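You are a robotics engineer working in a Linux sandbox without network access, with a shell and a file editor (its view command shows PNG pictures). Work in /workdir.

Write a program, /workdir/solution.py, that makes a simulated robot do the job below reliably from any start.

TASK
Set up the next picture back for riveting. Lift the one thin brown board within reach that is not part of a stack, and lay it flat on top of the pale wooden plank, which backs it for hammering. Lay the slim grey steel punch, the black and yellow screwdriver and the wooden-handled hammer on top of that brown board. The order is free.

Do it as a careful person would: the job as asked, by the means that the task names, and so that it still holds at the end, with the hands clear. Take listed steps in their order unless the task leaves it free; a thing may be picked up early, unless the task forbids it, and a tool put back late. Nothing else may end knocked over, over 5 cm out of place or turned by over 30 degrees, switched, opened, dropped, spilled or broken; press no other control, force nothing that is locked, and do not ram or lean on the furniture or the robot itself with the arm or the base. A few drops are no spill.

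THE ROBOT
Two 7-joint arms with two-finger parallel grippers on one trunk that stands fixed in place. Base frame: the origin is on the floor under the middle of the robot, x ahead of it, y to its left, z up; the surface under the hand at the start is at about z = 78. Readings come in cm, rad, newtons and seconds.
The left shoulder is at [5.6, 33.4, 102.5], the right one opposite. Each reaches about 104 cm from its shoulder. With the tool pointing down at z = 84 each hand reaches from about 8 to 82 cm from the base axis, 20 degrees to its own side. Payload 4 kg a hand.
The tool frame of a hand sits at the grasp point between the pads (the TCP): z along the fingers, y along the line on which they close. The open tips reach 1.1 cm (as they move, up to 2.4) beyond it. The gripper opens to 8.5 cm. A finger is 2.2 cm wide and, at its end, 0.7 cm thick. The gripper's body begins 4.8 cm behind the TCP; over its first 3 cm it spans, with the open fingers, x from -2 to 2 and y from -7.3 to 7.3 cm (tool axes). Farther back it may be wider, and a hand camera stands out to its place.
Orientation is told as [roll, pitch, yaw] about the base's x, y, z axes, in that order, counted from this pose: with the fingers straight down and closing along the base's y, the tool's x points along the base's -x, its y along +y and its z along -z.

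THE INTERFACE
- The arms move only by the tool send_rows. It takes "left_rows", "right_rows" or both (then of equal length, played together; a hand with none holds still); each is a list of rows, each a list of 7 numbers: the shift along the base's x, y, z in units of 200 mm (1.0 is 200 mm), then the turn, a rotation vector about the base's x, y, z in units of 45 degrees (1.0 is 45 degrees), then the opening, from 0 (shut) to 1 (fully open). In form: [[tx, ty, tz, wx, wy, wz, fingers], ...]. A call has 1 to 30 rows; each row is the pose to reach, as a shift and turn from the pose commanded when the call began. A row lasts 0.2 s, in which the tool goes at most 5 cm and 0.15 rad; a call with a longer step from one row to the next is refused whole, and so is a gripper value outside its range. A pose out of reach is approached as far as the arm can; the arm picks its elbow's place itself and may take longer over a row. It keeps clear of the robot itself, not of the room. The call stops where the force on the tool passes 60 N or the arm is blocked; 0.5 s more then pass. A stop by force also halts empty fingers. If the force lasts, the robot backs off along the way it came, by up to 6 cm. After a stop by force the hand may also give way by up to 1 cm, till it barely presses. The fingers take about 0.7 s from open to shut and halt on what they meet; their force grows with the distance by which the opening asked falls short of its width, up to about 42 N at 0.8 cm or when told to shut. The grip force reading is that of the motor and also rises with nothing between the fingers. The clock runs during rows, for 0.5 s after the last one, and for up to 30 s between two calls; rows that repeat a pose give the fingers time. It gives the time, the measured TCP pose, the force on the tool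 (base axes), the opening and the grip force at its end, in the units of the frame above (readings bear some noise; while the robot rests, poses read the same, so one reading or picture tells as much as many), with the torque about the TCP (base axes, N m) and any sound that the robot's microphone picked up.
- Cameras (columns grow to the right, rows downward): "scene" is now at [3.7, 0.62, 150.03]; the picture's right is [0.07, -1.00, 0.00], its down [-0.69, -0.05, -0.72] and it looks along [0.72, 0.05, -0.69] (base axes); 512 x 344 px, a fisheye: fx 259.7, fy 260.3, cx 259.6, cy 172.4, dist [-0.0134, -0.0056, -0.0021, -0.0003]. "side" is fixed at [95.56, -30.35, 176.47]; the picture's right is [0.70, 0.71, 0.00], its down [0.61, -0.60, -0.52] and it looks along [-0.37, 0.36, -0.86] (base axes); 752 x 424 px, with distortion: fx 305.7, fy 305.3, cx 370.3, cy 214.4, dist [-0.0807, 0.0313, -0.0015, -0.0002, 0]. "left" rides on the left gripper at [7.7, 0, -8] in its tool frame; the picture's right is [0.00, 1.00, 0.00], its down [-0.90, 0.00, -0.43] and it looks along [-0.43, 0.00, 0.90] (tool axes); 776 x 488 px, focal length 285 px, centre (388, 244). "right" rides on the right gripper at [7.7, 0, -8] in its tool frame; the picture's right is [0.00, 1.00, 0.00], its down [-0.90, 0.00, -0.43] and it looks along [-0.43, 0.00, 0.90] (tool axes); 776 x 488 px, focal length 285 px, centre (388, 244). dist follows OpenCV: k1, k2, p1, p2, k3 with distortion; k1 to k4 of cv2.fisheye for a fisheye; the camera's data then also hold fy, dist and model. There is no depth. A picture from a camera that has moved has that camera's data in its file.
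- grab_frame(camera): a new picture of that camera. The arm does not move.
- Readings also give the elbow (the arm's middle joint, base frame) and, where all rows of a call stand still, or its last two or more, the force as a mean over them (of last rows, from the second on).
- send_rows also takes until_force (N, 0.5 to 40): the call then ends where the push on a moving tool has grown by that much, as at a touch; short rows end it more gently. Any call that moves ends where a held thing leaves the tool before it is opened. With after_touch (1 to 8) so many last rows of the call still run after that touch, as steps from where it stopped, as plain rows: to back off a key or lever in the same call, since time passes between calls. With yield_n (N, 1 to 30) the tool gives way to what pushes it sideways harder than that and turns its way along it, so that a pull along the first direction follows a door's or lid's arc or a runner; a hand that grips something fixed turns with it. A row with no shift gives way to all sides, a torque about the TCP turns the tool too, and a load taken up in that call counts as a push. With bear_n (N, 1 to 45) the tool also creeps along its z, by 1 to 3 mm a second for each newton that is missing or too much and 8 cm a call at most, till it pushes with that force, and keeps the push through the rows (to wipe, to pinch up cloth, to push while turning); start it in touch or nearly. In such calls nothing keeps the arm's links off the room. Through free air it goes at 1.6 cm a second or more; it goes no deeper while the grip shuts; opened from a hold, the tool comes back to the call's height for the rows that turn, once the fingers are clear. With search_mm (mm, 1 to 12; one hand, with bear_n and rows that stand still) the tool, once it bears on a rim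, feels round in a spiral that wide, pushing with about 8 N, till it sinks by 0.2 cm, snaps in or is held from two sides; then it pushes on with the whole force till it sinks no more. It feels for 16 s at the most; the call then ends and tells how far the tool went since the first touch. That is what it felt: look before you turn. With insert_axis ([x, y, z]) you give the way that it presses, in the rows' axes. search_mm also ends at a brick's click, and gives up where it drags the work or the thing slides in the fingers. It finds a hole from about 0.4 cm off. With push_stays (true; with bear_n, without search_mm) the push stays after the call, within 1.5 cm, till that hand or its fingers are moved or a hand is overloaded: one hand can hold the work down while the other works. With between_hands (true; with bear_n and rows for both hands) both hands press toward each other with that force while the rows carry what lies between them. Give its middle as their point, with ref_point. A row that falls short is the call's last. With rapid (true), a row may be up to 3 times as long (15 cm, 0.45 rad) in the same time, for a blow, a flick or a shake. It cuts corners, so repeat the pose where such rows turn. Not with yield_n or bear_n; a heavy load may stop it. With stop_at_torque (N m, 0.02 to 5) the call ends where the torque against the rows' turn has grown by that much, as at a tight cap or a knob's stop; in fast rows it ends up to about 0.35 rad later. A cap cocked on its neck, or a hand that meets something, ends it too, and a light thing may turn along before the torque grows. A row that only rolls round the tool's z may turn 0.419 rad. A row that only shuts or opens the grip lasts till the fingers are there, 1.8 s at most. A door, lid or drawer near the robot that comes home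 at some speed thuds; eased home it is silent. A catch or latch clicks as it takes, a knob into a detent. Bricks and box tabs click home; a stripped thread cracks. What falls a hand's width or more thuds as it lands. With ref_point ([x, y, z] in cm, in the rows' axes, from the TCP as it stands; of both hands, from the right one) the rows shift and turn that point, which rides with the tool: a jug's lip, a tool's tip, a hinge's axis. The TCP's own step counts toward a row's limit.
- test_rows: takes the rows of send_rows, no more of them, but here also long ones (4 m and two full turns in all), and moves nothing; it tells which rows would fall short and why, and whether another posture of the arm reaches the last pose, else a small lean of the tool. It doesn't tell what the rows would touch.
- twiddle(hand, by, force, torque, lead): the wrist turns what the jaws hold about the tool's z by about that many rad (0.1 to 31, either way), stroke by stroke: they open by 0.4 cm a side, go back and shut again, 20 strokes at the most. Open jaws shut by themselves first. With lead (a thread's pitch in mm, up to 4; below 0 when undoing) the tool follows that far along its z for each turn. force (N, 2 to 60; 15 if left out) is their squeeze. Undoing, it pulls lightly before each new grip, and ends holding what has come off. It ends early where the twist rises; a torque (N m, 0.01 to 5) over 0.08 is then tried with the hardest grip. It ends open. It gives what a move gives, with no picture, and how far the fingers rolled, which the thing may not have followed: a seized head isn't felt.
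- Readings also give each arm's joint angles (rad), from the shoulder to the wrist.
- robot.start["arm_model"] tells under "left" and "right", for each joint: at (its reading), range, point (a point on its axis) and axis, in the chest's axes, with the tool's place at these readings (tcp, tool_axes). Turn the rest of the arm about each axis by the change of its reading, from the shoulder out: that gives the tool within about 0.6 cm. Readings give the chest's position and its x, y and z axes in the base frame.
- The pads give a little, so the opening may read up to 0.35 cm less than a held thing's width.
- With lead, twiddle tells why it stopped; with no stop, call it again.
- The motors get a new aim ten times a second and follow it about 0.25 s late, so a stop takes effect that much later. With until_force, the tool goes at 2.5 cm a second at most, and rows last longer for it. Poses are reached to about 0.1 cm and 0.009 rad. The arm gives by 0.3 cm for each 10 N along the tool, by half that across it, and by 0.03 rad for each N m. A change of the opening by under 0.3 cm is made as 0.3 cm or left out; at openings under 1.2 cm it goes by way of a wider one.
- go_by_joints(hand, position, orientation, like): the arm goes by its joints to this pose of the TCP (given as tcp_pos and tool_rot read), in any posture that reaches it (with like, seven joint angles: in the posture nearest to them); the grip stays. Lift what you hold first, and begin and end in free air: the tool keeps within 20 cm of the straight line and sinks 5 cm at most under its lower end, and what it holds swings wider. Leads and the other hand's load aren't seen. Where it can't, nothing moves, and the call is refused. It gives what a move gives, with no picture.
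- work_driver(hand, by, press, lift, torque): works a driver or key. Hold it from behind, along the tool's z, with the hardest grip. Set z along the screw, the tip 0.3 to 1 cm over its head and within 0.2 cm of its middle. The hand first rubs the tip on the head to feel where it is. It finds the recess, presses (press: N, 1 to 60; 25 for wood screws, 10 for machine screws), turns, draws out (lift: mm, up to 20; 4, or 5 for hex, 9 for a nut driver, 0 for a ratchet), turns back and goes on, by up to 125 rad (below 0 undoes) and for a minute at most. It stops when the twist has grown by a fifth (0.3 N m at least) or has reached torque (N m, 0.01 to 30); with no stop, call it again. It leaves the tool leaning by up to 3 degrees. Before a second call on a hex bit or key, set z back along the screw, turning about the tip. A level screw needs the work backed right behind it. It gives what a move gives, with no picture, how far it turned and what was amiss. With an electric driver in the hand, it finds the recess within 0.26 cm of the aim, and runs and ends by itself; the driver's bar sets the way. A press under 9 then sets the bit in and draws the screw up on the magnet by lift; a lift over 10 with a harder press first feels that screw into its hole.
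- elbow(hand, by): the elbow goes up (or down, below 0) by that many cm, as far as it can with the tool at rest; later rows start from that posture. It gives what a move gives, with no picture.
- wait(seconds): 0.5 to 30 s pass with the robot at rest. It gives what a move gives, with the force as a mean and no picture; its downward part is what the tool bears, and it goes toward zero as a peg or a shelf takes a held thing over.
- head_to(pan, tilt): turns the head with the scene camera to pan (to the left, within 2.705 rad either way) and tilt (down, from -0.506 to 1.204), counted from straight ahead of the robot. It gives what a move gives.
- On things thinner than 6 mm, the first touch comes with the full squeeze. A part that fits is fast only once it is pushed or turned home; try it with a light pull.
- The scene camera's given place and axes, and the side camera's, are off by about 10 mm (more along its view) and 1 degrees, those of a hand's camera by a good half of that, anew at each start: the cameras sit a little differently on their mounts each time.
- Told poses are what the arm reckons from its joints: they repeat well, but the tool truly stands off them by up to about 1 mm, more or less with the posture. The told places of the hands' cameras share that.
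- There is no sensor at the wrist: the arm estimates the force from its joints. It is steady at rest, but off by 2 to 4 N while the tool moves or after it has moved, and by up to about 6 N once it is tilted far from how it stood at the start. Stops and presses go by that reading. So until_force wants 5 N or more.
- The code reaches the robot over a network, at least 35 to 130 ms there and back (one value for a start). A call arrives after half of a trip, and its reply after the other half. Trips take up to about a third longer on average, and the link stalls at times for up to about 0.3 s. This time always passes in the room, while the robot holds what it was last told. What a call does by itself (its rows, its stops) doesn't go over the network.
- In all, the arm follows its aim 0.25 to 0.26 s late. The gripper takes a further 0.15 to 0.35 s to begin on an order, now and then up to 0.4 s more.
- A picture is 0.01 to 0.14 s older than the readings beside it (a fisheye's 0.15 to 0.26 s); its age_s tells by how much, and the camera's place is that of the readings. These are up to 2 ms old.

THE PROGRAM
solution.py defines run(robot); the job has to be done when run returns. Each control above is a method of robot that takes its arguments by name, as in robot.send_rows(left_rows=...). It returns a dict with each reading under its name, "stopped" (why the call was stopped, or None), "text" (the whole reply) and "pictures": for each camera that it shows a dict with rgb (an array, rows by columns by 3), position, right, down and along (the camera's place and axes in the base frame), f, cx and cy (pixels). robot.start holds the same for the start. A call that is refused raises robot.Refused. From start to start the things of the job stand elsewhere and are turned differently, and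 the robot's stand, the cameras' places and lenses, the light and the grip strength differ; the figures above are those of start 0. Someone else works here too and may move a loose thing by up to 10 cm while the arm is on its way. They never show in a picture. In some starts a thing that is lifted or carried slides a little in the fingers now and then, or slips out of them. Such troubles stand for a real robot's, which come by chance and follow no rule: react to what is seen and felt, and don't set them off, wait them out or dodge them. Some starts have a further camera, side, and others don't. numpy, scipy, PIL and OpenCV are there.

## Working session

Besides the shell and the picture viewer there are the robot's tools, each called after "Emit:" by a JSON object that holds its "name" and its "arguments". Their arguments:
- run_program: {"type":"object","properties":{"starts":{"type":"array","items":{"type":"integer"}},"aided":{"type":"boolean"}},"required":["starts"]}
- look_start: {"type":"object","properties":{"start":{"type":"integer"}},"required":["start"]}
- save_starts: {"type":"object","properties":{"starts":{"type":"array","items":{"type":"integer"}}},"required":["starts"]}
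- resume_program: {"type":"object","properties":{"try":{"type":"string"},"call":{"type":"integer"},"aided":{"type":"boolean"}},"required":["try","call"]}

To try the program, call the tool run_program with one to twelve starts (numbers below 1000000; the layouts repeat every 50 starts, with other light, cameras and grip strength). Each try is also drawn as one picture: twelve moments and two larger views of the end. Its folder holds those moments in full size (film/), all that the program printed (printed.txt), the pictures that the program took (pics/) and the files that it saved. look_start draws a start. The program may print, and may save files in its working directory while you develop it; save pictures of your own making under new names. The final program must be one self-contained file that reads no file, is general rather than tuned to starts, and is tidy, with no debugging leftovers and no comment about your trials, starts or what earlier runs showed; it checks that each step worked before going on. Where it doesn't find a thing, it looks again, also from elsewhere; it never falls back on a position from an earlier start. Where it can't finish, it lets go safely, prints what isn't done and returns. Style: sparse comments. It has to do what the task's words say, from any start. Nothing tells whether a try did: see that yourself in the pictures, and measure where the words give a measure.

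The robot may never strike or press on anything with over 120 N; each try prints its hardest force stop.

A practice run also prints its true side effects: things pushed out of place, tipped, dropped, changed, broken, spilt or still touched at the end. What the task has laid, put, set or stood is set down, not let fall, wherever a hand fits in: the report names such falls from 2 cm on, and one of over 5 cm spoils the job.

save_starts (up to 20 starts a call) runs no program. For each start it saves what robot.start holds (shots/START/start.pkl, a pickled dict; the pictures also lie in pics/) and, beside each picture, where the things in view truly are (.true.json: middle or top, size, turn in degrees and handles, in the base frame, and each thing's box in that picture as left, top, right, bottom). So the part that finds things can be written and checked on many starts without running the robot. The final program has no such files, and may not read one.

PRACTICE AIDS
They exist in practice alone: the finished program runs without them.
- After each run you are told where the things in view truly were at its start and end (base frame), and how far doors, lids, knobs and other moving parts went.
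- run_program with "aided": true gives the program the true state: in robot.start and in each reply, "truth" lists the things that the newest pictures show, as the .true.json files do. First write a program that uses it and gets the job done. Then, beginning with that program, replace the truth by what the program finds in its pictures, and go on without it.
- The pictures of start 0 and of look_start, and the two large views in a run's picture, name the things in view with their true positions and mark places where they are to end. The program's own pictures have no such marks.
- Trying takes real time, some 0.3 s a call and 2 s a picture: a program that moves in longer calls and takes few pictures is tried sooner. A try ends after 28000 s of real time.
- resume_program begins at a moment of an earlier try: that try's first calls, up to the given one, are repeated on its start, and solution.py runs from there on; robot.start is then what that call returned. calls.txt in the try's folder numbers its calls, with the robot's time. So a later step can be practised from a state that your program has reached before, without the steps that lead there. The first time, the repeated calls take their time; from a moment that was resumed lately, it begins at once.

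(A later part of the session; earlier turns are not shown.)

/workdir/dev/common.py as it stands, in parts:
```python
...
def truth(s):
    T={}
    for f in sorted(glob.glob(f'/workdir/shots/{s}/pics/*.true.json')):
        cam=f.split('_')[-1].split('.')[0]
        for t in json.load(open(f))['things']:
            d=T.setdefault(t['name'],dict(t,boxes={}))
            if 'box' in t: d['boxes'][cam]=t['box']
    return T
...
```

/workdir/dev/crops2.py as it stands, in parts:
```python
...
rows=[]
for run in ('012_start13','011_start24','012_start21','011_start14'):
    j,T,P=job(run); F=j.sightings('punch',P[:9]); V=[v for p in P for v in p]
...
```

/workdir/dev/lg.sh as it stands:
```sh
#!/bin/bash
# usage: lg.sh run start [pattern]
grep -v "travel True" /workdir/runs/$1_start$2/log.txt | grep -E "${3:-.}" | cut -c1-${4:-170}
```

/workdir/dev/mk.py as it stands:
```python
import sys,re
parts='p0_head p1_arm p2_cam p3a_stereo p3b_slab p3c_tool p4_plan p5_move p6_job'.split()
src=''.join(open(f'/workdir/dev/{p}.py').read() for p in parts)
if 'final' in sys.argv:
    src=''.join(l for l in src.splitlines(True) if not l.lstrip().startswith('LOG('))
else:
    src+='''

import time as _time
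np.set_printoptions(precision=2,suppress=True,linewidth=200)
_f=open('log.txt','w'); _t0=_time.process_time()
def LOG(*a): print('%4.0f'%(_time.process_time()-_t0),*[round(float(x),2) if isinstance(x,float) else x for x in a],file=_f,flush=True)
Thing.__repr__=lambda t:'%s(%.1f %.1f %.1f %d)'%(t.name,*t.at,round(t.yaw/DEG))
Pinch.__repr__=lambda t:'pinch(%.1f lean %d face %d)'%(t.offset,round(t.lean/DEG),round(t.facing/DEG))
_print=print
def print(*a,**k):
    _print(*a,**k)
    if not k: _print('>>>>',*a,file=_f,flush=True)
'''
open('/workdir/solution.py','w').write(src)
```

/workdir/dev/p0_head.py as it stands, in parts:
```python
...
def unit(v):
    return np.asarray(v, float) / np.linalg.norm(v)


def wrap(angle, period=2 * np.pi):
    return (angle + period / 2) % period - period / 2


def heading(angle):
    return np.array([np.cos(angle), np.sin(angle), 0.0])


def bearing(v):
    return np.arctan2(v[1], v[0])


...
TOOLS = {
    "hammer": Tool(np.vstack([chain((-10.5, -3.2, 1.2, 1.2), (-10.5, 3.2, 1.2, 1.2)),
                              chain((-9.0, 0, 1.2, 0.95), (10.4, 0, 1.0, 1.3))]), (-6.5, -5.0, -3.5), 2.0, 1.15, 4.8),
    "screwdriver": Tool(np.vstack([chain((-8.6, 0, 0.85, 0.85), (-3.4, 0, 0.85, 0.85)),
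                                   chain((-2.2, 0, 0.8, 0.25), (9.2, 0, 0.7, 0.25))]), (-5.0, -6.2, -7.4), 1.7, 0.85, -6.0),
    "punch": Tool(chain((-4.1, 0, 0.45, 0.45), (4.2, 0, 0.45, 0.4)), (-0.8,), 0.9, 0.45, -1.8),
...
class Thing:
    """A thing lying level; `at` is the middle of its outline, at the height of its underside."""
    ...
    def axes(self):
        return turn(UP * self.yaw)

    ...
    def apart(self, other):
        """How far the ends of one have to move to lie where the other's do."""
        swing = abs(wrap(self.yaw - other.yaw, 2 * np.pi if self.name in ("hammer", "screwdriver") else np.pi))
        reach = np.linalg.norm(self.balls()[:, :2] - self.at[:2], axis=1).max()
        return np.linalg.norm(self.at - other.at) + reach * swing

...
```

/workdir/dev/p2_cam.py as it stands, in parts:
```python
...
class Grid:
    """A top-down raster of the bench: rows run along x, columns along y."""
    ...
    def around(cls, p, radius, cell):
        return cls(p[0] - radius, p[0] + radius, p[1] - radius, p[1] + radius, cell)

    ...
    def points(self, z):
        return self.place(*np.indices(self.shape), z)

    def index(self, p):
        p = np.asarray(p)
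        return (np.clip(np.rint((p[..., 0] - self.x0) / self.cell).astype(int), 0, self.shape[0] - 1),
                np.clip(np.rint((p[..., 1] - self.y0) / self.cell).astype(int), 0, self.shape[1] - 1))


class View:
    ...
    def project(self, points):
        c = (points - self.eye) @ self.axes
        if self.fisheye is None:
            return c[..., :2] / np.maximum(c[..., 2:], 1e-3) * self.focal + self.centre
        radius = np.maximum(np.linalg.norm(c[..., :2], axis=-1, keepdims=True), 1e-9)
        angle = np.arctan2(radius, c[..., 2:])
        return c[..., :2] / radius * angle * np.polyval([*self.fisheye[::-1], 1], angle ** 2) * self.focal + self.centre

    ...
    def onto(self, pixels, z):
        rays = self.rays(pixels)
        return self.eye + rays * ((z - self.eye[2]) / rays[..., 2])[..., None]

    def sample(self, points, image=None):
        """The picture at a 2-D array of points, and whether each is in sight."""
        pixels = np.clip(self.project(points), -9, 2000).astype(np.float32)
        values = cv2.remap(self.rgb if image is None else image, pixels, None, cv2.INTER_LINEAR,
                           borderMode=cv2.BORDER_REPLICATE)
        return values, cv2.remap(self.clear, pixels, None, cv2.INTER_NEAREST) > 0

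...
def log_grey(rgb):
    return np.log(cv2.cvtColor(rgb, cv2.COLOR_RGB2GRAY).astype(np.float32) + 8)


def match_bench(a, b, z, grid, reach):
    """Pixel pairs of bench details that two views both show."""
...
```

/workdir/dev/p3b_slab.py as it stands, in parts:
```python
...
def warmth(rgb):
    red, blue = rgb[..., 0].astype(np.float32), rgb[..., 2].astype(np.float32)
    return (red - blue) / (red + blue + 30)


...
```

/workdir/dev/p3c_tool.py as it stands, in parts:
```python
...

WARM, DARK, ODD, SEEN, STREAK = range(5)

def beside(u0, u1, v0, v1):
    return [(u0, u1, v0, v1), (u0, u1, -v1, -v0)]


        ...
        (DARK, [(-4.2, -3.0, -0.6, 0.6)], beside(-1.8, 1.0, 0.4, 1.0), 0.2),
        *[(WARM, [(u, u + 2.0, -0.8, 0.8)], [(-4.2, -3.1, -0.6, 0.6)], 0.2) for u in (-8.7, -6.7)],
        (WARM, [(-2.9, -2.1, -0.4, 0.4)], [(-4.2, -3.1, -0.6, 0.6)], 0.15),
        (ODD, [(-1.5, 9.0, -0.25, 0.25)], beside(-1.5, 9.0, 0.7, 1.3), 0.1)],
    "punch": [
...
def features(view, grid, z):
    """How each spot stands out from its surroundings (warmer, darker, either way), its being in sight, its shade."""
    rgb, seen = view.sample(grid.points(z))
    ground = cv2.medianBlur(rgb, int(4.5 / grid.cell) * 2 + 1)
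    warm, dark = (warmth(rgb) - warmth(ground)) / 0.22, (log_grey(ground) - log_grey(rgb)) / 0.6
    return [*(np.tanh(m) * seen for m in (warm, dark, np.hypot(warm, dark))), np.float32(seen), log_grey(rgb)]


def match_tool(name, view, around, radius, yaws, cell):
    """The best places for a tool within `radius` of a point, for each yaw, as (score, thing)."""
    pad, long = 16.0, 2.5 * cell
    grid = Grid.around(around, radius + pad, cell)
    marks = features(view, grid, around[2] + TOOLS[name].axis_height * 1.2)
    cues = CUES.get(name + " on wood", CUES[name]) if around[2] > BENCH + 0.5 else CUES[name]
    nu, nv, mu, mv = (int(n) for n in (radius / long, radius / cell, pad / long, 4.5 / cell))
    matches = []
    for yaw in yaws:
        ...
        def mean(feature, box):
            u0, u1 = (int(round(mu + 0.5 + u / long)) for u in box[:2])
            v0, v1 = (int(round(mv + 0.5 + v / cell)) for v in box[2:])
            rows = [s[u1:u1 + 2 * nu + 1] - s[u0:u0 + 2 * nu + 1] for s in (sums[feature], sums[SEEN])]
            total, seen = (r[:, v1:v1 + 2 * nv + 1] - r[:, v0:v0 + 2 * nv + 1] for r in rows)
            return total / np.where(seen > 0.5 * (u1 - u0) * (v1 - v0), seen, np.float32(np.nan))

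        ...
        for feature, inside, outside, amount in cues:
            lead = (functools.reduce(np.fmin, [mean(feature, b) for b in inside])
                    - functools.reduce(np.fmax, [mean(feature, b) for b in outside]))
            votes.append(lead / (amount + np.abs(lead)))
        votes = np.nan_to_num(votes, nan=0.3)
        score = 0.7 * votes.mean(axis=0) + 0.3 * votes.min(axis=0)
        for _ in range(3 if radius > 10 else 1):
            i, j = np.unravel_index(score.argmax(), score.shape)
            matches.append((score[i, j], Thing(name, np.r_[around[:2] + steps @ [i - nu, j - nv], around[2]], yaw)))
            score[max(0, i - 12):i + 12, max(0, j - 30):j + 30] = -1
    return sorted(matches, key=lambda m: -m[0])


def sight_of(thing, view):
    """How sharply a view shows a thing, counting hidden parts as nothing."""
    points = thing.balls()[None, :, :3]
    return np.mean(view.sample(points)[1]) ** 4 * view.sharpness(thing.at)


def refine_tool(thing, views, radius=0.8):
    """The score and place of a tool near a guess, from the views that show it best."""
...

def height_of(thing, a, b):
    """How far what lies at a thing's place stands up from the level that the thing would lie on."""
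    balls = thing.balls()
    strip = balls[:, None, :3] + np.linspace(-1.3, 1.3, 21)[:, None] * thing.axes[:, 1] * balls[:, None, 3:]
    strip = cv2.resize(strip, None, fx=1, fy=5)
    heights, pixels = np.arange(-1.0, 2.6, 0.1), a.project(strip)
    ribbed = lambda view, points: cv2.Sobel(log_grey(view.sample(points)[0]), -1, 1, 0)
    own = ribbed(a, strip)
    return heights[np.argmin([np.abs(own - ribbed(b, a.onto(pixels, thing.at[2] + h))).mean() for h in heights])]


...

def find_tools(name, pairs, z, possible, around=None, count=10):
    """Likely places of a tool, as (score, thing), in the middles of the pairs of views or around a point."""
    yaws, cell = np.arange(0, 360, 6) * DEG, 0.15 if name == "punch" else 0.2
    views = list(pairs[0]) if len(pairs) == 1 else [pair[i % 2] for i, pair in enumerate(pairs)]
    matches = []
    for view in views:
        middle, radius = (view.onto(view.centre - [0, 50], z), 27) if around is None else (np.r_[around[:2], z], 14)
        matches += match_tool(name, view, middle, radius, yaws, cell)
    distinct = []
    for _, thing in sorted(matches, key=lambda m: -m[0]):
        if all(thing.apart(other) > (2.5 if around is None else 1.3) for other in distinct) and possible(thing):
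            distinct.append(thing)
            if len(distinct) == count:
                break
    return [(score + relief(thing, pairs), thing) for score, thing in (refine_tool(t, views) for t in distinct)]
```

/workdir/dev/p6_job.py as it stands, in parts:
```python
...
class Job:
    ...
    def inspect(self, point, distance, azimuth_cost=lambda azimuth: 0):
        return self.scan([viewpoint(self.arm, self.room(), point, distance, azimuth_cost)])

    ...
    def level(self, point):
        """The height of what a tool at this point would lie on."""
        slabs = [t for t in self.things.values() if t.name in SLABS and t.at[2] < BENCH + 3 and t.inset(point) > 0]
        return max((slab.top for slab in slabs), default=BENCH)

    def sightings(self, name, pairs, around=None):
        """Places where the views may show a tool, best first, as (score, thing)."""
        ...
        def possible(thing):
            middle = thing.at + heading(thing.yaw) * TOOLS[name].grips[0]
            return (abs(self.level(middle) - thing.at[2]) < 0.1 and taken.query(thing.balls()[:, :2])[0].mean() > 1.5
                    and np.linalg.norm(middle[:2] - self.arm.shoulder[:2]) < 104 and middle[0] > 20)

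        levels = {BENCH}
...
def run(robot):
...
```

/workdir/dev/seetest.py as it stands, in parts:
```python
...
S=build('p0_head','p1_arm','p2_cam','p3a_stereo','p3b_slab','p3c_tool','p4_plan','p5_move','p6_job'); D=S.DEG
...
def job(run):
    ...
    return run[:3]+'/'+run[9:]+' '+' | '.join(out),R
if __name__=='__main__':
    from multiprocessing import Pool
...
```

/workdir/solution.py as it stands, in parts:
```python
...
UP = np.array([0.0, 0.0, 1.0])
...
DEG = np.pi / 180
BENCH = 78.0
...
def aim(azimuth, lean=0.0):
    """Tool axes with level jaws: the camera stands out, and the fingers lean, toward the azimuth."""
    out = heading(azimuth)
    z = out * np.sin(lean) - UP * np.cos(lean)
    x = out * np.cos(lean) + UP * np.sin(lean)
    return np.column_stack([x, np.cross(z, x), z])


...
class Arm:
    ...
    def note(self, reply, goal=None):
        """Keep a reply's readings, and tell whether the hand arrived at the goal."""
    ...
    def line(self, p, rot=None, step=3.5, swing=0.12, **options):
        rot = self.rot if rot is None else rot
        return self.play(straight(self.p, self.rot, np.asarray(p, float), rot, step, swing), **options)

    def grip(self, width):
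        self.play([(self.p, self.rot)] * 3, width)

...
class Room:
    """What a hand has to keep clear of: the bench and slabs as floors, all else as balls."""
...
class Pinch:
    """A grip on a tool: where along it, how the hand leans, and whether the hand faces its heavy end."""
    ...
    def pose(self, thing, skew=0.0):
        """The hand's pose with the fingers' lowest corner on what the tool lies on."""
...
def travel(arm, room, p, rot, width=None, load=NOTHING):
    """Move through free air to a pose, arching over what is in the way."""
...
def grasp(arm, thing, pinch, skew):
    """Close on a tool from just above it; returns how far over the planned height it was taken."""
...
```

View /tmp/crops.png

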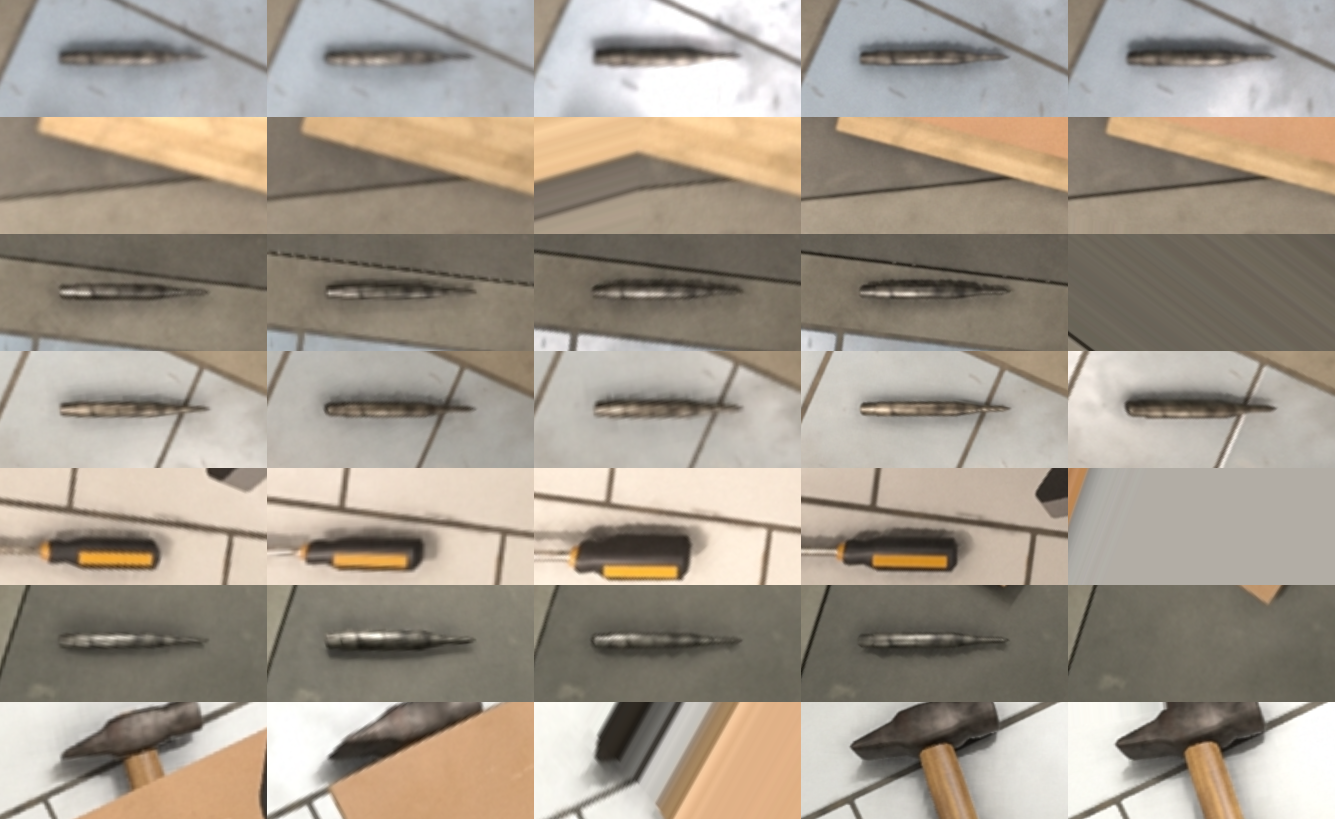

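```bash
cd /workdir/dev && python - <<'E'
import re
s=open('p3c_tool.py').read()
old=s[s.index('def height_of'):s.index('def find_tools')]
new='''def disagreement(thing, a, b, heights):
    """How unlike two views show a thing's place, if what is there stands at each of these heights."""
    balls = thing.balls()[TOOLS[thing.name].balls[:, 3] > 0.3]
    strip = balls[:, None, :3] + np.linspace(-1.3, 1.3, 21)[:, None] * thing.axes[:, 1] * balls[:, None, 3:]
    strip = cv2.resize(strip, None, fx=1, fy=5)
    ribbed = lambda view, points: cv2.Sobel(log_grey(view.sample(points)[0]), -1, 1, 0)
    own, pixels = ribbed(a, strip), a.project(strip)
    return np.array([np.abs(own - ribbed(b, a.onto(pixels, thing.at[2] + h))).mean() for h in heights])


def relief(thing, pairs):
    """A bonus if something stands up there about as high as the tool would, else a penalty."""
    worth = [min(sight_of(thing, a), sight_of(thing, b)) * (0.3 + abs(np.sin(bearing(b.eye - a.eye) - thing.yaw)))
             for a, b in pairs]
    heights, expected = np.arange(-1.0, 2.6, 0.1), TOOLS[thing.name].axis_height
    height = heights[np.argmin(sum(disagreement(thing, *pair, heights)
                                   for pair, w in zip(pairs, worth) if w >= 0.5 * max(worth)))]
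    miss = max(0.7 * expected - height, height - 2 * expected - 0.2)
    return 0.08 - 0.3 * np.clip(miss / 0.3, 0, 1)


'''
s=s.replace(old,new)
open('p3c_tool.py','w').write(s)
E
cat > votes.py <<'E'
from seetest import *
import inspect
src=inspect.getsource(S.match_tool).replace("matches.append((score[i, j], Thing(name, np.r_[around[:2] + steps @ [i - nu, j - nv], around[2]], yaw)))","matches.append((score[i, j], Thing(name, np.r_[around[:2] + steps @ [i - nu, j - nv], around[2]], yaw),votes[:,i,j]))").replace('def match_tool','def mt')
exec(src,S.__dict__)
def show(run,n,t=None,k=2):
    j,T,P=job(run); V=[v for p in P for v in p]; t=t or T[n]
    for v in sorted(V[:18:2],key=lambda v:-S.sight_of(t,v))[:k]+sorted(V[18::2],key=lambda v:-S.sight_of(t,v))[:k]:
        m=S.mt(n,v,t.at,0.8,t.yaw+np.arange(-6,6.1,1.5)*D,0.08 if n=='punch' else 0.12)[0]
        print(run[9:],n[0],'px%.0f %.2f'%(S.sight_of(t,v),m[0]),m[2])
if __name__=='__main__':
    show('012_start13','punch'); show('011_start24','punch'); show('012_start21','punch')
    show('012_start13','punch',S.Thing('punch',np.array([49.02,42.05,78]),276*D))
E
python votes.py
```

```text
13 p px7 0.37 [0.89 0.65 0.87 0.75 0.1  0.11 0.11 0.69 0.51 0.11]
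13 p px6 0.41 [0.87 0.7  0.86 0.75 0.1  0.44 0.03 0.62 0.74 0.52]
13 p px12 0.66 [0.89 0.74 0.88 0.79 0.54 0.66 0.58 0.77 0.68 0.54]
13 p px9 0.30 [ 0.9   0.7   0.89  0.76  0.48  0.03 -0.15  0.77  0.7  -0.09]
24 p px7 0.46 [0.54 0.62 0.64 0.82 0.37 0.41 0.64 0.27 0.36 0.7 ]
24 p px7 0.44 [0.64 0.81 0.7  0.8  0.78 0.73 0.73 0.28 0.12 0.26]
24 p px11 0.45 [0.7  0.64 0.77 0.8  0.72 0.49 0.71 0.28 0.24 0.19]
24 p px0 0.30 [0.3 0.3 0.3 0.3 0.3 0.3 0.3 0.3 0.3 0.3]
21 p px7 0.61 [0.85 0.65 0.88 0.72 0.74 0.76 0.42 0.54 0.82 0.53]
21 p px6 0.53 [0.87 0.59 0.89 0.69 0.31 0.56 0.33 0.59 0.85 0.56]
21 p px12 0.74 [0.85 0.75 0.87 0.8  0.78 0.83 0.66 0.68 0.82 0.74]
21 p px6 0.54 [0.9  0.63 0.9  0.72 0.36 0.64 0.32 0.63 0.82 0.5 ]
13 p px6 0.55 [0.69 0.84 0.84 0.8  0.33 0.4  0.55 0.53 0.8  0.68]
13 p px6 0.53 [0.81 0.83 0.82 0.79 0.31 0.32 0.42 0.51 0.77 0.63]
13 p px11 0.52 [0.69 0.85 0.86 0.79 0.25 0.54 0.71 0.27 0.72 0.68]
13 p px9 0.53 [0.76 0.84 0.85 0.79 0.29 0.28 0.56 0.53 0.78 0.7 ]
```

```bash
cd /workdir/dev && cat > crops3.py <<'E'
from votes import *
def crop(v,t,L=12,W=6,cell=0.08):
    u,w=np.meshgrid(np.arange(-L,L,cell),np.arange(-W,W,cell))
    pts=t.at+np.stack([u,w,np.full(u.shape,S.TOOLS[t.name].axis_height*1.2)],-1)@t.axes.T
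    return v.sample(pts)[0]
j,T,P=job('012_start13'); V=[v for p in P for v in p]; t=S.Thing('punch',np.array([49.02,42.05,78]),276*D)
print({k:(v.at,round(v.yaw/D)) for k,v in T.items()})
Q=sorted(V[:18:2],key=lambda v:-S.sight_of(t,v))[:2]+sorted(V[18::2],key=lambda v:-S.sight_of(t,v))[:2]
g=S.Grid.around(t.at,16,0.08); 
f=[np.hstack([np.uint8(np.clip(m*127+128,0,255))[50:350,50:350] for m in S.features(v,g,78.54)[:3]]+[cv2.cvtColor(v.sample(g.points(78.54))[0],cv2.COLOR_RGB2GRAY)[50:350,50:350]]) for v in Q[:1]]
cv2.imwrite('/tmp/crops.png',np.vstack([np.hstack([crop(v,t) for v in Q])[...,::-1],cv2.cvtColor(np.vstack(f),cv2.COLOR_GRAY2BGR)]))
E
python crops3.py
```

```text
{'board': (array([72.  , 23.  , 87.25]), 90), 'plank': (array([41.7, 29.7, 78. ]), -69), 'hammer': (array([90.3,  0.8, 78. ]), -15), 'screwdriver': (array([ 57.1, -24. ,  78. ]), 132), 'punch': (array([ 61.1, -10.7,  78. ]), -25)}
```

View /tmp/crops.png

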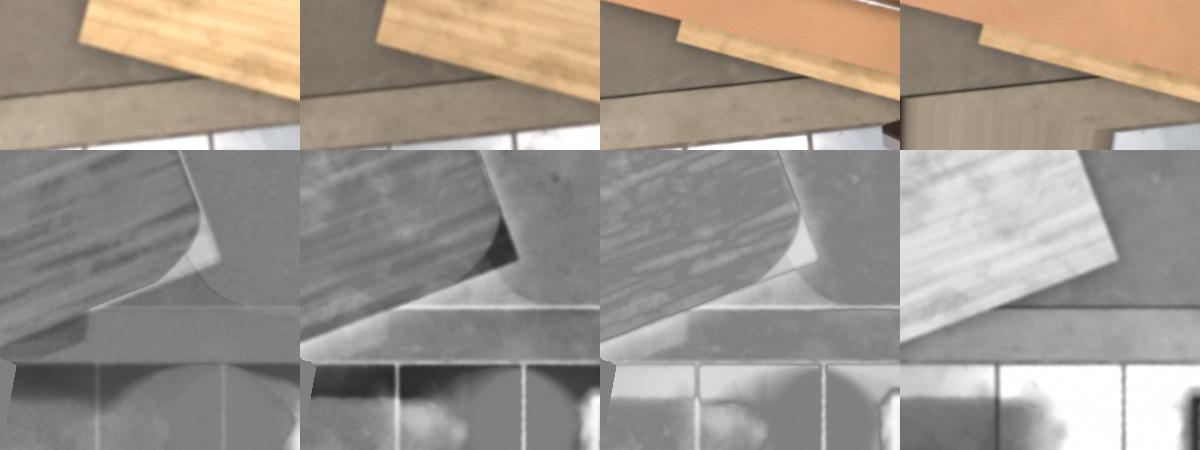

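```bash
cd /workdir/dev && python - <<'E'
s=open('p3c_tool.py').read()
s=s.replace("WARM, DARK, ODD, SEEN, STREAK = range(5)","WARM, DARK, ODD, YELLOW, SEEN, STREAK = range(6)")
s=s.replace("""        *[(WARM, [(u, u + 2.0, -0.8, 0.8)], [(-4.2, -3.1, -0.6, 0.6)], 0.2) for u in (-8.7, -6.7)],
        (WARM, [(-2.9, -2.1, -0.4, 0.4)], [(-4.2, -3.1, -0.6, 0.6)], 0.15),
""","""        (DARK, [(-8.7, -4.7, -1.0, 1.0)], beside(-8.7, -4.7, 1.8, 2.6), 0.1),
        *[(YELLOW, [(u, u + 2.0, -0.8, 0.8)], [(-4.2, -3.1, -0.6, 0.6)], 0.12) for u in (-8.7, -6.7)],
        (YELLOW, [(-2.9, -2.1, -0.4, 0.4)], [(-4.2, -3.1, -0.6, 0.6)], 0.1),
""")
s=s.replace('''    """How each spot stands out from its surroundings (warmer, darker, either way), its being in sight, its shade."""''','''    """Maps of how each spot stands out from its surroundings, and of its yellowness, visibility and shade."""''')
s=s.replace("""    return [*(np.tanh(m) * seen for m in (warm, dark, np.hypot(warm, dark))), np.float32(seen), log_grey(rgb)]""",
"""    yellow = np.maximum(warmth(rgb) - 0.22, 0) / 0.15
    return [*(np.tanh(m) * seen for m in (warm, dark, np.hypot(warm, dark), yellow)), np.float32(seen), log_grey(rgb)]""")
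open('p3c_tool.py','w').write(s)
E
cat > votes2.py <<'E'
from votes import *
for r in ('012_start13','011_start24','012_start21','012_start20','012_start18','011_start14','012_start1'): show(r,'screwdriver',k=1)
for at,y in (([71.3,48.6,78],357),([30.4,-0.8,78],126),([105.3,-13,78],272),([90.6,-1.8,78],142)): show('012_start20','screwdriver',S.Thing('screwdriver',np.array(at,float),y*D),k=1)
E
python votes2.py
```

```text
13 s px7 0.75 [0.77 0.77 0.79 0.76 0.8  0.81 0.81 0.82 0.68]
13 s px9 0.75 [0.77 0.78 0.79 0.78 0.81 0.8  0.8  0.8  0.69]
24 s px7 0.77 [0.78 0.74 0.79 0.77 0.85 0.8  0.8  0.79 0.77]
24 s px11 0.78 [0.79 0.74 0.8  0.78 0.85 0.78 0.78 0.81 0.8 ]
21 s px7 0.76 [0.71 0.71 0.82 0.76 0.76 0.8  0.79 0.84 0.79]
21 s px8 0.75 [0.69 0.77 0.82 0.75 0.72 0.82 0.79 0.85 0.81]
20 s px7 0.71 [0.76 0.79 0.74 0.75 0.81 0.75 0.74 0.83 0.62]
20 s px10 0.73 [0.78 0.79 0.76 0.76 0.81 0.75 0.75 0.84 0.64]
18 s px6 0.44 [0.8  0.76 0.75 0.69 0.84 0.58 0.59 0.   0.6 ]
18 s px9 0.74 [0.81 0.79 0.81 0.69 0.86 0.79 0.78 0.71 0.68]
14 s px6 0.65 [0.73 0.8  0.73 0.63 0.84 0.72 0.77 0.5  0.71]
14 s px10 0.76 [0.76 0.79 0.72 0.76 0.85 0.77 0.77 0.74 0.77]
1 s px6 0.49 [0.76 0.79 0.77 0.79 0.83 0.73 0.77 0.04 0.74]
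1 s px8 0.73 [0.78 0.78 0.8  0.77 0.82 0.75 0.75 0.69 0.66]
20 s px5 0.34 [0.76 0.57 0.67 0.76 0.88 0.   0.   0.   0.77]
20 s px9 0.32 [0.66 0.66 0.62 0.77 0.81 0.   0.   0.   0.61]
20 s px8 -0.11 [ 0.55  0.63  0.75  0.66 -0.89  0.03  0.07  0.    0.14]
20 s px10 -0.14 [ 0.61  0.59  0.72  0.58 -0.84 -0.02 -0.02 -0.03 -0.18]
20 s px6 0.33 [0.71 0.54 0.82 0.79 0.88 0.   0.32 0.   0.19]
20 s px9 0.30 [0.61 0.5  0.82 0.79 0.86 0.   0.29 0.   0.01]
20 s px7 0.13 [ 0.51  0.03  0.51 -0.08  0.76  0.13  0.28  0.03 -0.1 ]
20 s px9 -0.13 [ 0.49 -0.7   0.73 -0.53  0.25  0.54  0.28  0.   -0.01]
```

```bash
cd /workdir/dev && sed -i 's/(YELLOW, \[(-2.9, -2.1, -0.4, 0.4)\], \[(-4.2, -3.1, -0.6, 0.6)\], 0.1)/(WARM, [(-2.9, -2.1, -0.4, 0.4)], [(-4.2, -3.1, -0.6, 0.6)], 0.15)/' p3c_tool.py && python - <<'E'
s=open('p6_job.py').read()
s=s.replace("""            middle = thing.at + heading(thing.yaw) * TOOLS[name].grips[0]
            return (abs(self.level(middle) - thing.at[2]) < 0.1 and taken.query(thing.balls()[:, :2])[0].mean() > 1.5
""","""            middle = thing.at + heading(thing.yaw) * TOOLS[name].grips[0]
            borne = thing.balls()[[0, -1], :3] if name == "punch" else [middle]
            return (all(abs(self.level(p) - thing.at[2]) < 0.1 for p in borne) and taken.query(thing.balls()[:, :2])[0].mean() > 1.5
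""")
open('p6_job.py','w').write(s)
E
time python seetest.py 011 012 q
```

```text
011/13 h 0.62/0.50 r0.00 | s 0.81/0.58 r0.00 | p 0.47/0.40 r0.00 @[86 22]
011/14 h 0.00/0.52 r0.00 @[ 70 -61] | s 0.79/0.71 r0.00 @[ 81 -20] | p 0.82/0.46 r0.00
011/24 h 0.57/0.51 r0.50 @[ 81 -54] | s 0.85/0.56 r0.00 | p 0.40/0.00 r0.00
012/13 h 0.63/0.52 r0.44 | s 0.80/0.55 r0.00 | p 0.49/0.61 r0.00 @[49 42]
012/18 h 0.00/0.53 r0.00 @[ 67 -56] | s 0.73/0.56 r0.00 | p 0.79/0.42 r0.00
012/21 h 0.76/0.46 r0.44 | s 0.82/0.58 r0.00 | p 0.66/0.65 r0.00 @[95 -9]
012/3 h 0.74/0.43 r0.54 | s 0.68/0.62 r0.00 @[ 62 -63] | p 0.82/0.36 r0.00
hammer true [0.   0.17 0.75] false [0.51 0.52 0.53] margin [-0.53 -0.34  0.2 ]
screwdriver true [0.68 0.75 0.81] false [0.56 0.63 0.71] margin [0.06 0.11 0.24]
punch true [0.4  0.47 0.74] false [0.42 0.58 0.65] margin [-0.11  0.02  0.34]
real	2m1.356s
user	3m45.625s
sys	0m0.976s
```

```bash
cd /workdir/dev && cat > crops4.py <<'E'
from votes import *
def crop(v,t,L=13,W=4,cell=0.08):
    u,w=np.meshgrid(np.arange(-L,L,cell),np.arange(-W,W,cell))
    pts=t.at+np.stack([u,w,np.full(u.shape,S.TOOLS[t.name].axis_height*1.2)],-1)@t.axes.T
    c,ok=v.sample(pts); c=c.copy(); c[~ok]//=2; return c
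rows=[]
for a in sys.argv[1:]:
    run,n=a.split(':'); n={'s':'screwdriver','p':'punch','h':'hammer'}[n]
    j,T,P=job(run); P=P[:9]; F=j.sightings(n,P); V=[p[i%2] for i,p in enumerate(P)]
    for sc,t in [f for f in F if f[1].apart(T[n])<3 or n=='punch' and np.linalg.norm(f[1].at-T[n].at)<2][:1]+[f for f in F if np.linalg.norm(f[1].at-T[n].at)>5][:1]:
        Q=sorted(V,key=lambda v:-S.sight_of(t,v))[:3]
        print(run,round(sc,2),t.at,round(t.yaw/D),'relief',S.relief(t,P))
        for v in Q[:2]:
            m=S.mt(n,v,t.at,0.8,t.yaw+np.arange(-6,6.1,1.5)*D,0.08 if n=='punch' else 0.12)[0]; print('   px%.1f %.2f'%(S.sight_of(t,v),m[0]),m[2])
        rows.append(np.hstack([crop(v,t) for v in Q]))
cv2.imwrite('/tmp/crops.png',np.vstack(rows)[...,::-1])
E
python crops4.py 011_start14:s 012_start3:s 011_start24:p
```

```text
011_start14 0.79 [ 95.61 -19.75  78.  ] -3 relief 0.08
   px5.9 0.71 [0.74 0.79 0.73 0.71 0.85 0.65 0.71 0.7  0.73]
   px3.4 0.48 [0.3  0.81 0.3  0.69 0.3  0.3  0.75 0.83 0.74]
011_start14 0.71 [ 81.48 -19.61  78.  ] 180 relief 0.08
   px6.9 0.61 [0.77 0.73 0.5  0.71 0.85 0.56 0.52 0.5  0.79]
   px6.1 0.64 [0.73 0.73 0.52 0.72 0.85 0.8  0.65 0.51 0.72]
012_start3 0.68 [90.98  0.16 78.  ] 68 relief 0.08
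   px7.3 0.76 [0.73 0.79 0.8  0.71 0.81 0.82 0.82 0.86 0.76]
   px5.5 0.43 [0.72 0.76 0.67 0.78 0.81 0.09 0.04 0.73 0.71]
012_start3 0.62 [ 62.28 -63.26  78.  ] 242 relief 0.08
   px6.3 0.54 [0.68 0.75 0.53 0.75 0.82 0.72 0.48 0.41 0.36]
   px2.6 0.46 [0.68 0.68 0.5  0.76 0.85 0.68 0.27 0.36 0.22]
011_start24 0.4 [ 44.96 -19.87  78.  ] 262 relief -0.21999999999999997
   px7.2 0.51 [0.73 0.64 0.75 0.78 0.46 0.72 0.81 0.28 0.33 0.66]
   px6.9 0.63 [0.7  0.74 0.61 0.85 0.65 0.77 0.79 0.51 0.54 0.69]
```

View /tmp/crops.png

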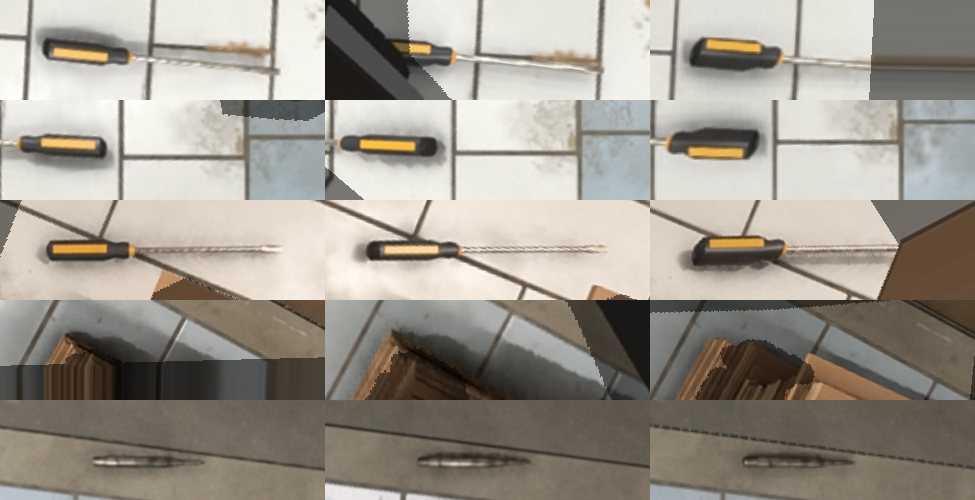

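```bash
cd /workdir/dev && sed -i 's/\[(-4.2, -3.1, -0.6, 0.6)\], 0.12)/[(-3.8, -3.1, -0.6, 0.6)], 0.12)/' p3c_tool.py && cat > h24.py <<'E'
from votes import *
for run in ('011_start24','009_start24','009_start25','009_start18'):
    j,T,P=job(run); t=T['punch']; s=int(run.split('start')[1]); print(run,truth(s)['nail punch']['centre'],t.yaw/D)
    H=np.arange(-1,2.6,0.1)
    for i,(a,b) in enumerate(P):
        k=min(S.sight_of(t,a),S.sight_of(t,b))
        if k<4: continue
        sc,u=S.refine_tool(t,[a],1.0); c=S.disagreement(u,a,b,H)
        M=S.match_bench(a,b,78.,S.Grid.around(t.at,14,0.15),0.8)
        if len(M):
            d=(b.onto(M[:,1],78.)-a.onto(M[:,0],78.))@S.unit(b.eye-a.eye); z=-d/7*(a.eye[2]-78)
        else: z=[9]
        print('  ',i,'px%.0f ang %d h %.1f contrast %.2f'%(k,abs(S.wrap(S.bearing(b.eye-a.eye)-t.yaw,np.pi))/D,H[c.argmin()],c.min()/np.median(c)),'bench',len(M),np.percentile(z,[20,50]),'off',(u.at-t.at)[:2])
E
python h24.py
```

```text
011_start24 [46.1, -18.9, 78.5] -97.0
   0 px7 ang 28 h -0.3 contrast 0.34 bench 10 [-0.05  0.05] off [-1.07 -0.88]
   1 px6 ang 3 h 1.0 contrast 0.60 bench 15 [0.14 0.63] off [-0.97 -0.91]
   5 px7 ang 42 h -0.1 contrast 0.43 bench 10 [-0.03  0.05] off [-0.75 -0.7 ]
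   14 px11 ang 53 h -0.0 contrast 0.26 bench 10 [-0.09 -0.06] off [-1.07 -0.88]
009_start24 [46.1, -18.9, 78.5] -97.0
   0 px7 ang 27 h 0.1 contrast 0.41 bench 7 [0.15 0.28] off [-1.07 -0.88]
   1 px6 ang 3 h -0.2 contrast 0.81 bench 10 [0.08 0.2 ] off [-1.05 -0.9 ]
   5 px7 ang 42 h -0.0 contrast 0.44 bench 10 [-0.28 -0.24] off [-0.72 -0.5 ]
009_start25 [42.1, -23.2, 78.5] 49.0
   0 px7 ang 5 h 0.7 contrast 0.89 bench 32 [-0.69 -0.39] off [-0.07 -0.46]
   1 px6 ang 31 h -0.3 contrast 0.39 bench 24 [-0.8  -0.39] off [0.5  0.13]
   5 px7 ang 9 h 0.1 contrast 0.72 bench 21 [-0.35 -0.16] off [0.31 0.01]
009_start18 [69.0, -24.4, 78.5] -79.0
   4 px5 ang 10 h 1.9 contrast 0.69 bench 18 [0.2  0.34] off [-0.12 -0.23]
   5 px7 ang 61 h -0.6 contrast 0.27 bench 10 [-1.32 -1.2 ] off [-0.03  0.2 ]
   6 px6 ang 41 h 0.3 contrast 0.36 bench 14 [-0.46 -0.41] off [-0.11  0.19]
   7 px7 ang 21 h 0.8 contrast 0.54 bench 11 [-0.6  -0.52] off [-0.11  0.18]
```

```bash
cd /workdir/dev && ./lg.sh 011 24 "punch|rise|touch|low" 190; cat > v24.py <<'E'
from votes import *
j,T,P=job('011_start24'); t=T['punch']; ims=[]
for i in (0,5,14):
    row=[]
    for v in P[i]:
        g=S.Grid.around(t.at,8,0.05); im=v.sample(g.points(78.5))[0].copy(); im=np.uint8(np.clip(im*1.6,0,255)); cv2.drawMarker(im,(160,160),(255,0,0),0,10); row.append(im)
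    ims.append(np.vstack(row))
cv2.imwrite('/tmp/crops.png',np.hstack(ims)[...,::-1])
E
python v24.py
```

```text
  18 sightings punch [(0.62, [45.0, -19.9, 78.0], 262), (0.56, [44.9, -18.7, 78.0], 96), (0.53, [82.1, 21.4, 78.0], 294)]
  22 low 0.59 0.63
  22 touch [ 89.5  -24.05  80.17] [-0.1  0.5  2. ] stopped in row 13 (right hand): the force on the tool changed by as much as was asked; the commanded pose now lies on the row's line, as fa
  22 rise 0.11
  22 touch [42.34 38.77 82.22] [ 0.4 -1.3  2.2] None
  23 low 0.49 1.94
  23 touch [75.44  5.87 79.49] [-0.1 -1.7  2. ] stopped in row 13 (right hand): the force on the tool changed by as much as was asked; the commanded pose now lies on the row's line, as far a
  23 rise 0.11
  23 touch [29.36 41.11 82.37] [1.5 0.3 3.5] None
  24 sightings punch [(0.57, [45.0, -20.4, 78.0], 265), (0.54, [45.0, -18.2, 78.0], 96), (0.38, [47.5, -1.1, 78.0], 34)]
  24 plan punch(45.0 -20.4 78.0 265) (pinch(-0.8 lean -24 face 180), 0, 4.7, punch(40.3 33.3 79.5 115))
  25 low 0.61 1.02
  25 touch [ 45.11 -19.11  80.4 ] [0.8 0.4 1.8] stopped in row 12 (right hand): the force on the tool changed by as much as was asked; the commanded pose now lies on the row's line, as far a
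  25 rise 0.12
  25 holds punch 0.96 [-0.2  1.5  0.7] [-0.04 -0.04  0.07]
  25 holds punch 0.96 [-0.4  1.2  1.1] [-0.01 -0.19  0.04]
  25 touch [40.78 32.29 82.34] [ 0.7 -1.8  3.2] None
  25 holds punch 0.96 [ 0.7 -1.8  3.2] [0.12 0.03 0.18]
  27 sightings punch [(0.69, [40.6, 32.3, 79.5], 120), (0.67, [41.2, 30.9, 79.5], 296), (0.46, [41.9, 29.4, 79.5], 292)]
```

View /tmp/crops.png

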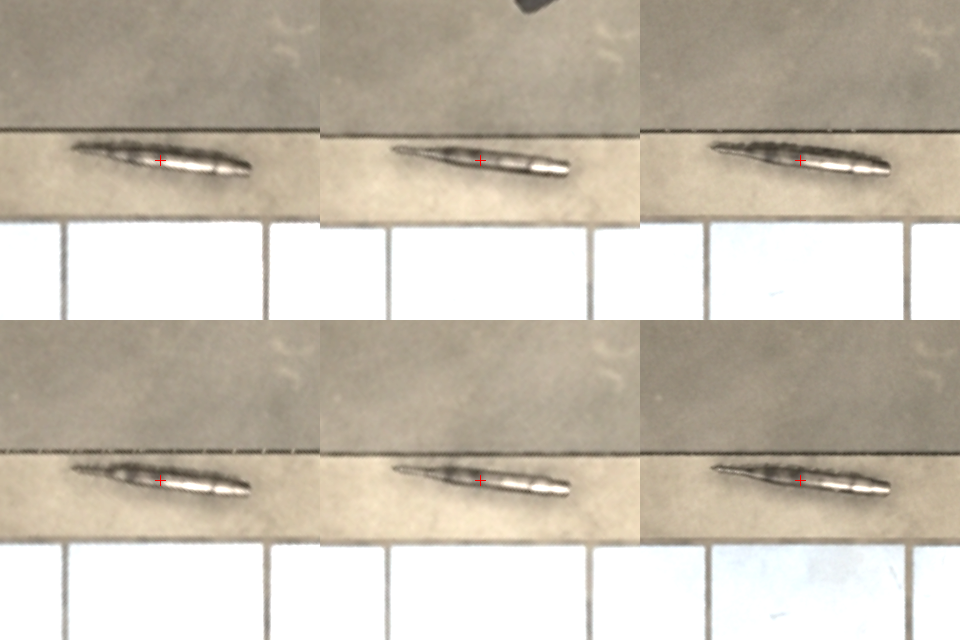

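```bash
cd /workdir/runs/012_start20 && sed -n 1,4p calls.txt | cut -c1-250; grep -n "" calls.txt | sed -n 128,150p | cut -c1-330
```

```text
1 1.3 s head_to
2 3.9 s send_rows
3 4.6 s send_rows
4 6.6 s send_rows
128:128 178.5 s wait
129:129 178.6 s grab_frame
130:130 180.2 s send_rows
131:131 184.8 s send_rows
132:132 187.2 s go_by_joints
133:133 187.9 s send_rows
134:134 189.0 s wait
135:135 189.0 s grab_frame
136:136 191.0 s send_rows
137:137 192.0 s wait
138:138 192.1 s grab_frame
139:139 194.5 s send_rows
140:140 195.9 s send_rows
141:141 197.0 s wait
142:142 197.0 s grab_frame
143:143 198.8 s send_rows
144:144 199.8 s wait
145:145 199.9 s grab_frame
146:146 202.3 s send_rows
147:147 207.0 s send_rows
148:148 209.3 s go_by_joints
149:149 210.1 s send_rows
150:150 211.2 s wait
```

```bash
cd /workdir/dev && python mk.py && cat >> /workdir/solution.py <<'E'

def run(robot):
    arm=Arm(robot,'right'); room=Room([],[],BENCH+10)
    thing=Thing('hammer',np.array([95.1,-6.0,78.0]),168*DEG); pinch=Pinch('hammer',-3.5,52*DEG,np.pi); skew=12*DEG
    p,rot=pinch.pose(thing,skew)
    span=lambda p,rot:np.linalg.norm(p-arm.wrist*rot[:,2]-arm.shoulder)-arm.upper-arm.fore
    print('span',span(p,rot),span(p+UP*2,rot),span(p+UP*12,rot))
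    orig=robot.send_rows
    class R:
        Refused=robot.Refused
        def __getattr__(s,k): return getattr(robot,k)
        def send_rows(s,**k):
            r=orig(**k); print('  ',r['right_tcp_pos'],r['right_tool_rot'],np.round(r['right_joint angles'],2),r['right_wrist_force'],[l[:200] for l in r['text'].splitlines() if ':' not in l[:25] or 'row' in l][:2]); return r
    arm.line(np.r_[arm.p[:2],BENCH+30])
    travel(arm,room,p+UP*12,rot,5.8)
    arm.robot=R()
    print('goal',p)
    arm.line(p+UP*4.5,step=2.5)
    rise=grasp(arm,thing,pinch,skew)
    print('lift',arm.line(arm.p+UP*2,step=0.7))
    robot.wait(seconds=1); print(robot.wait(seconds=1)['right_tcp_pos'])
    print('lift',arm.line(p+UP*4.5,rot,step=1.5))
    back=unit((arm.shoulder-p)*[1,1,0])
    print('back',arm.line(p+UP*6+back*2,rot,step=1.0))
    print('down',arm.line(p+UP*0.5,rot,step=1.0))
    print('lift back',arm.line(p+UP*2+back*0.7,rot,step=0.7))
    print('down',arm.line(p+UP*0.3,rot,step=1.0))
    arm.grip(4)
E
```

```text
(no output)
```

Emit:
{"name": "run_program", "arguments": {"starts": [20]}}

```text
start 20: the program ran to its end; ended at 35 s after 17 calls; force stops 0; side effects: board is still touched; picture: runs/013_start20/film.png
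truly, at the start (base frame, cm): work board middle [77.0, 18.0, 87.4], turned -90.0 degrees; scrap plank middle [50.5, -3.4, 78.6], turned -23.0 degrees; nail punch middle [38.4, -27.9, 78.5], turned 17.0 degrees; screwdriver middle [64.9, -37.4, 78.9], turned -128.0 degrees; hammer middle [95.1, -6.0, 79.2], turned 168.0 degrees; paint brush middle [44.0, 75.0, 78.8], turned -82.0 degrees; glue bottle middle [44.0, 91.0, 86.7], turned -80.0 degrees
truly, at the end (base frame, cm): work board middle [76.8, 18.5, 88.2], turned -90.0 degrees; scrap plank middle [50.5, -3.4, 78.6], turned -23.0 degrees; nail punch middle [38.4, -27.9, 78.5], turned 17.0 degrees; screwdriver middle [64.9, -37.4, 78.9], turned -128.0 degrees; hammer middle [94.9, -6.9, 79.2], turned 180.0 degrees; picture hanger middle [76.3, -4.3, 78.1], turned -150.0 degrees; hand cleaner tub middle [77.0, 18.0, 82.5], turned -90.0 degrees; picture hanger middle [95.0, -39.7, 79.3], turned 147.0 degrees; picture hanger middle [96.9, -41.0, 79.8], turned -90.0 degrees; picture hanger middle [93.5, -42.2, 79.2], turned -125.0 degrees; picture hanger middle [95.4, -43.0, 79.7], turned -106.0 degrees; picture hanger middle [95.0, -43.6, 79.5], turned 162.0 degrees; paint brush middle [44.0, 75.0, 78.8], turned -82.0 degrees; riveted board middle [134.9, -5.7, 86.6], turned -72.0 degrees; blank board middle [135.3, -5.7, 86.2], turned -72.0 degrees; blank board middle [135.7, -5.8, 86.0], turned -72.0 degrees
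span -1.2772853126189432 -1.3340737215874583 -0.788809635959538
goal [97.6  -6.73 80.37]
   [97.56, -6.86, 84.45] [0.007, 0.904, -3.131] [ 0.38  1.39  0.08  0.39  0.46  0.56 -0.68] [-2.0, -0.6, -1.4] ["right joints allow a turn about the tool's z of: [2.443, -3.84]"]
   [97.59, -6.72, 83.81] [0.007, 0.904, -3.131] [ 0.38  1.4   0.08  0.38  0.46  0.55 -0.69] [-1.4, -1.9, -1.3] ["right joints allow a turn about the tool's z of: [2.443, -3.84]"]
   [97.6, -6.74, 81.0] [0.004, 0.9, -3.131] [ 0.38  1.44  0.09  0.37  0.46  0.52 -0.71] [-0.4, -2.7, 0.3] ["right joints allow a turn about the tool's z of: [2.443, -3.84]"]
   [97.69, -6.65, 80.04] [0.0, 0.909, 3.14] [ 0.39  1.46  0.12  0.36  0.46  0.52 -0.74] [-3.7, -3.1, 4.4] ["right joints allow a turn about the tool's z of: [2.443, -3.84]"]
   [97.57, -6.73, 80.46] [-0.002, 0.904, 3.14] [ 0.39  1.45  0.11  0.38  0.46  0.51 -0.74] [-1.2, -1.9, -1.1] ["right joints allow a turn about the tool's z of: [2.443, -3.84]"]
   [97.69, -6.76, 80.69] [-0.007, 0.909, 3.133] [ 0.39  1.45  0.11  0.38  0.46  0.51 -0.74] [-0.8, -2.3, 1.8] ["right joints allow a turn about the tool's z of: [2.443, -3.84]"]
   [97.6, -6.63, 82.67] [-0.003, 0.904, 3.14] [ 0.39  1.42  0.1   0.38  0.45  0.54 -0.7 ] [-2.6, -1.4, -3.5] ["right joints allow a turn about the tool's z of: [2.443, -3.84]"]
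lift True
[97.54, -6.74, 82.52]
   [97.23, -6.76, 83.1] [0.012, 0.89, -3.131] [ 0.39  1.4   0.09  0.39  0.45  0.56 -0.69] [-1.7, -1.1, -4.3] ["right joints allow a turn about the tool's z of: [2.443, -3.84]"]
lift False
   [95.69, -7.41, 85.75] [0.009, 0.897, -3.135] [ 0.39  1.28  0.08  0.59  0.54  0.48 -0.78] [-1.1, -0.9, -5.2] ["right joints allow a turn about the tool's z of: [2.793, -4.014]"]
back True
   [98.02, -6.61, 83.06] [-0.016, 0.922, 3.131] [ 0.38  1.42  0.05  0.37  0.52  0.53 -0.73] [-2.3, -0.4, -3.4] ["right joints allow a turn about the tool's z of: [2.443, -3.84]"]
down False
   [96.87, -6.95, 81.94] [0.004, 0.909, 3.14] [ 0.39  1.39  0.09  0.48  0.53  0.48 -0.8 ] [-0.5, -0.5, -3.1] ["right joints allow a turn about the tool's z of: [2.618, -4.014]"]
lift back True
   [97.61, -6.72, 80.64] [0.0, 0.913, 3.136] [ 0.39  1.44  0.08  0.39  0.52  0.51 -0.77] [-1.9, 0.4, 0.1] ["right joints allow a turn about the tool's z of: [2.443, -3.84]"]
down True
   [97.54, -6.74, 80.59] [0.003, 0.904, -3.14] [ 0.38  1.45  0.07  0.38  0.52  0.52 -0.75] [-1.7, 0.1, -1.1] ["right joints allow a turn about the tool's z of: [2.443, -3.84]"]
```

```bash
cd /workdir/dev && python mk.py && cat >> /workdir/solution.py <<'E'

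def run(robot):
    arm=Arm(robot,'right'); room=Room([],[],BENCH+10)
    print(arm.low,arm.high,arm.upper,arm.fore,arm.wrist)
    full=arm.upper+arm.fore
    for az,lean,z in ((0,52,92),(-0.3,35,95)):
        rot=aim(az,lean*DEG); wz=z+arm.wrist*np.cos(lean*DEG)-arm.shoulder[2]
        at=lambda s,dz=0:arm.shoulder+heading(az)*np.sqrt((full-s)**2-(wz+dz)**2)+UP*(wz+dz)+rot[:,2]*arm.wrist
        travel(arm,room,at(4),rot,5.8)
        for s in (2.0,1.6,1.3,1.0,0.7,0.4):
            ok=arm.line(at(s),rot,step=0.7); e=(arm.at[0]-at(s)).round(2); q=arm.q[3]
            ok2=arm.line(at(s,-4),rot,step=0.7); e2=(arm.at[0]-at(s,-4)).round(2)
            ok3=arm.line(at(s),rot,step=1.5); e3=(arm.at[0]-at(s)).round(2)
            print(s,ok,e,q,ok2,e2,ok3,e3)
        r=robot.send_rows(right_rows=[[0.02*k,0,0,0,0,0,0.6] for k in range(1,6)]); arm.note(r); print(r['stopped'],r['text'][:700])
        arm.line(at(4),rot)
E
```

```text
(no output)
```

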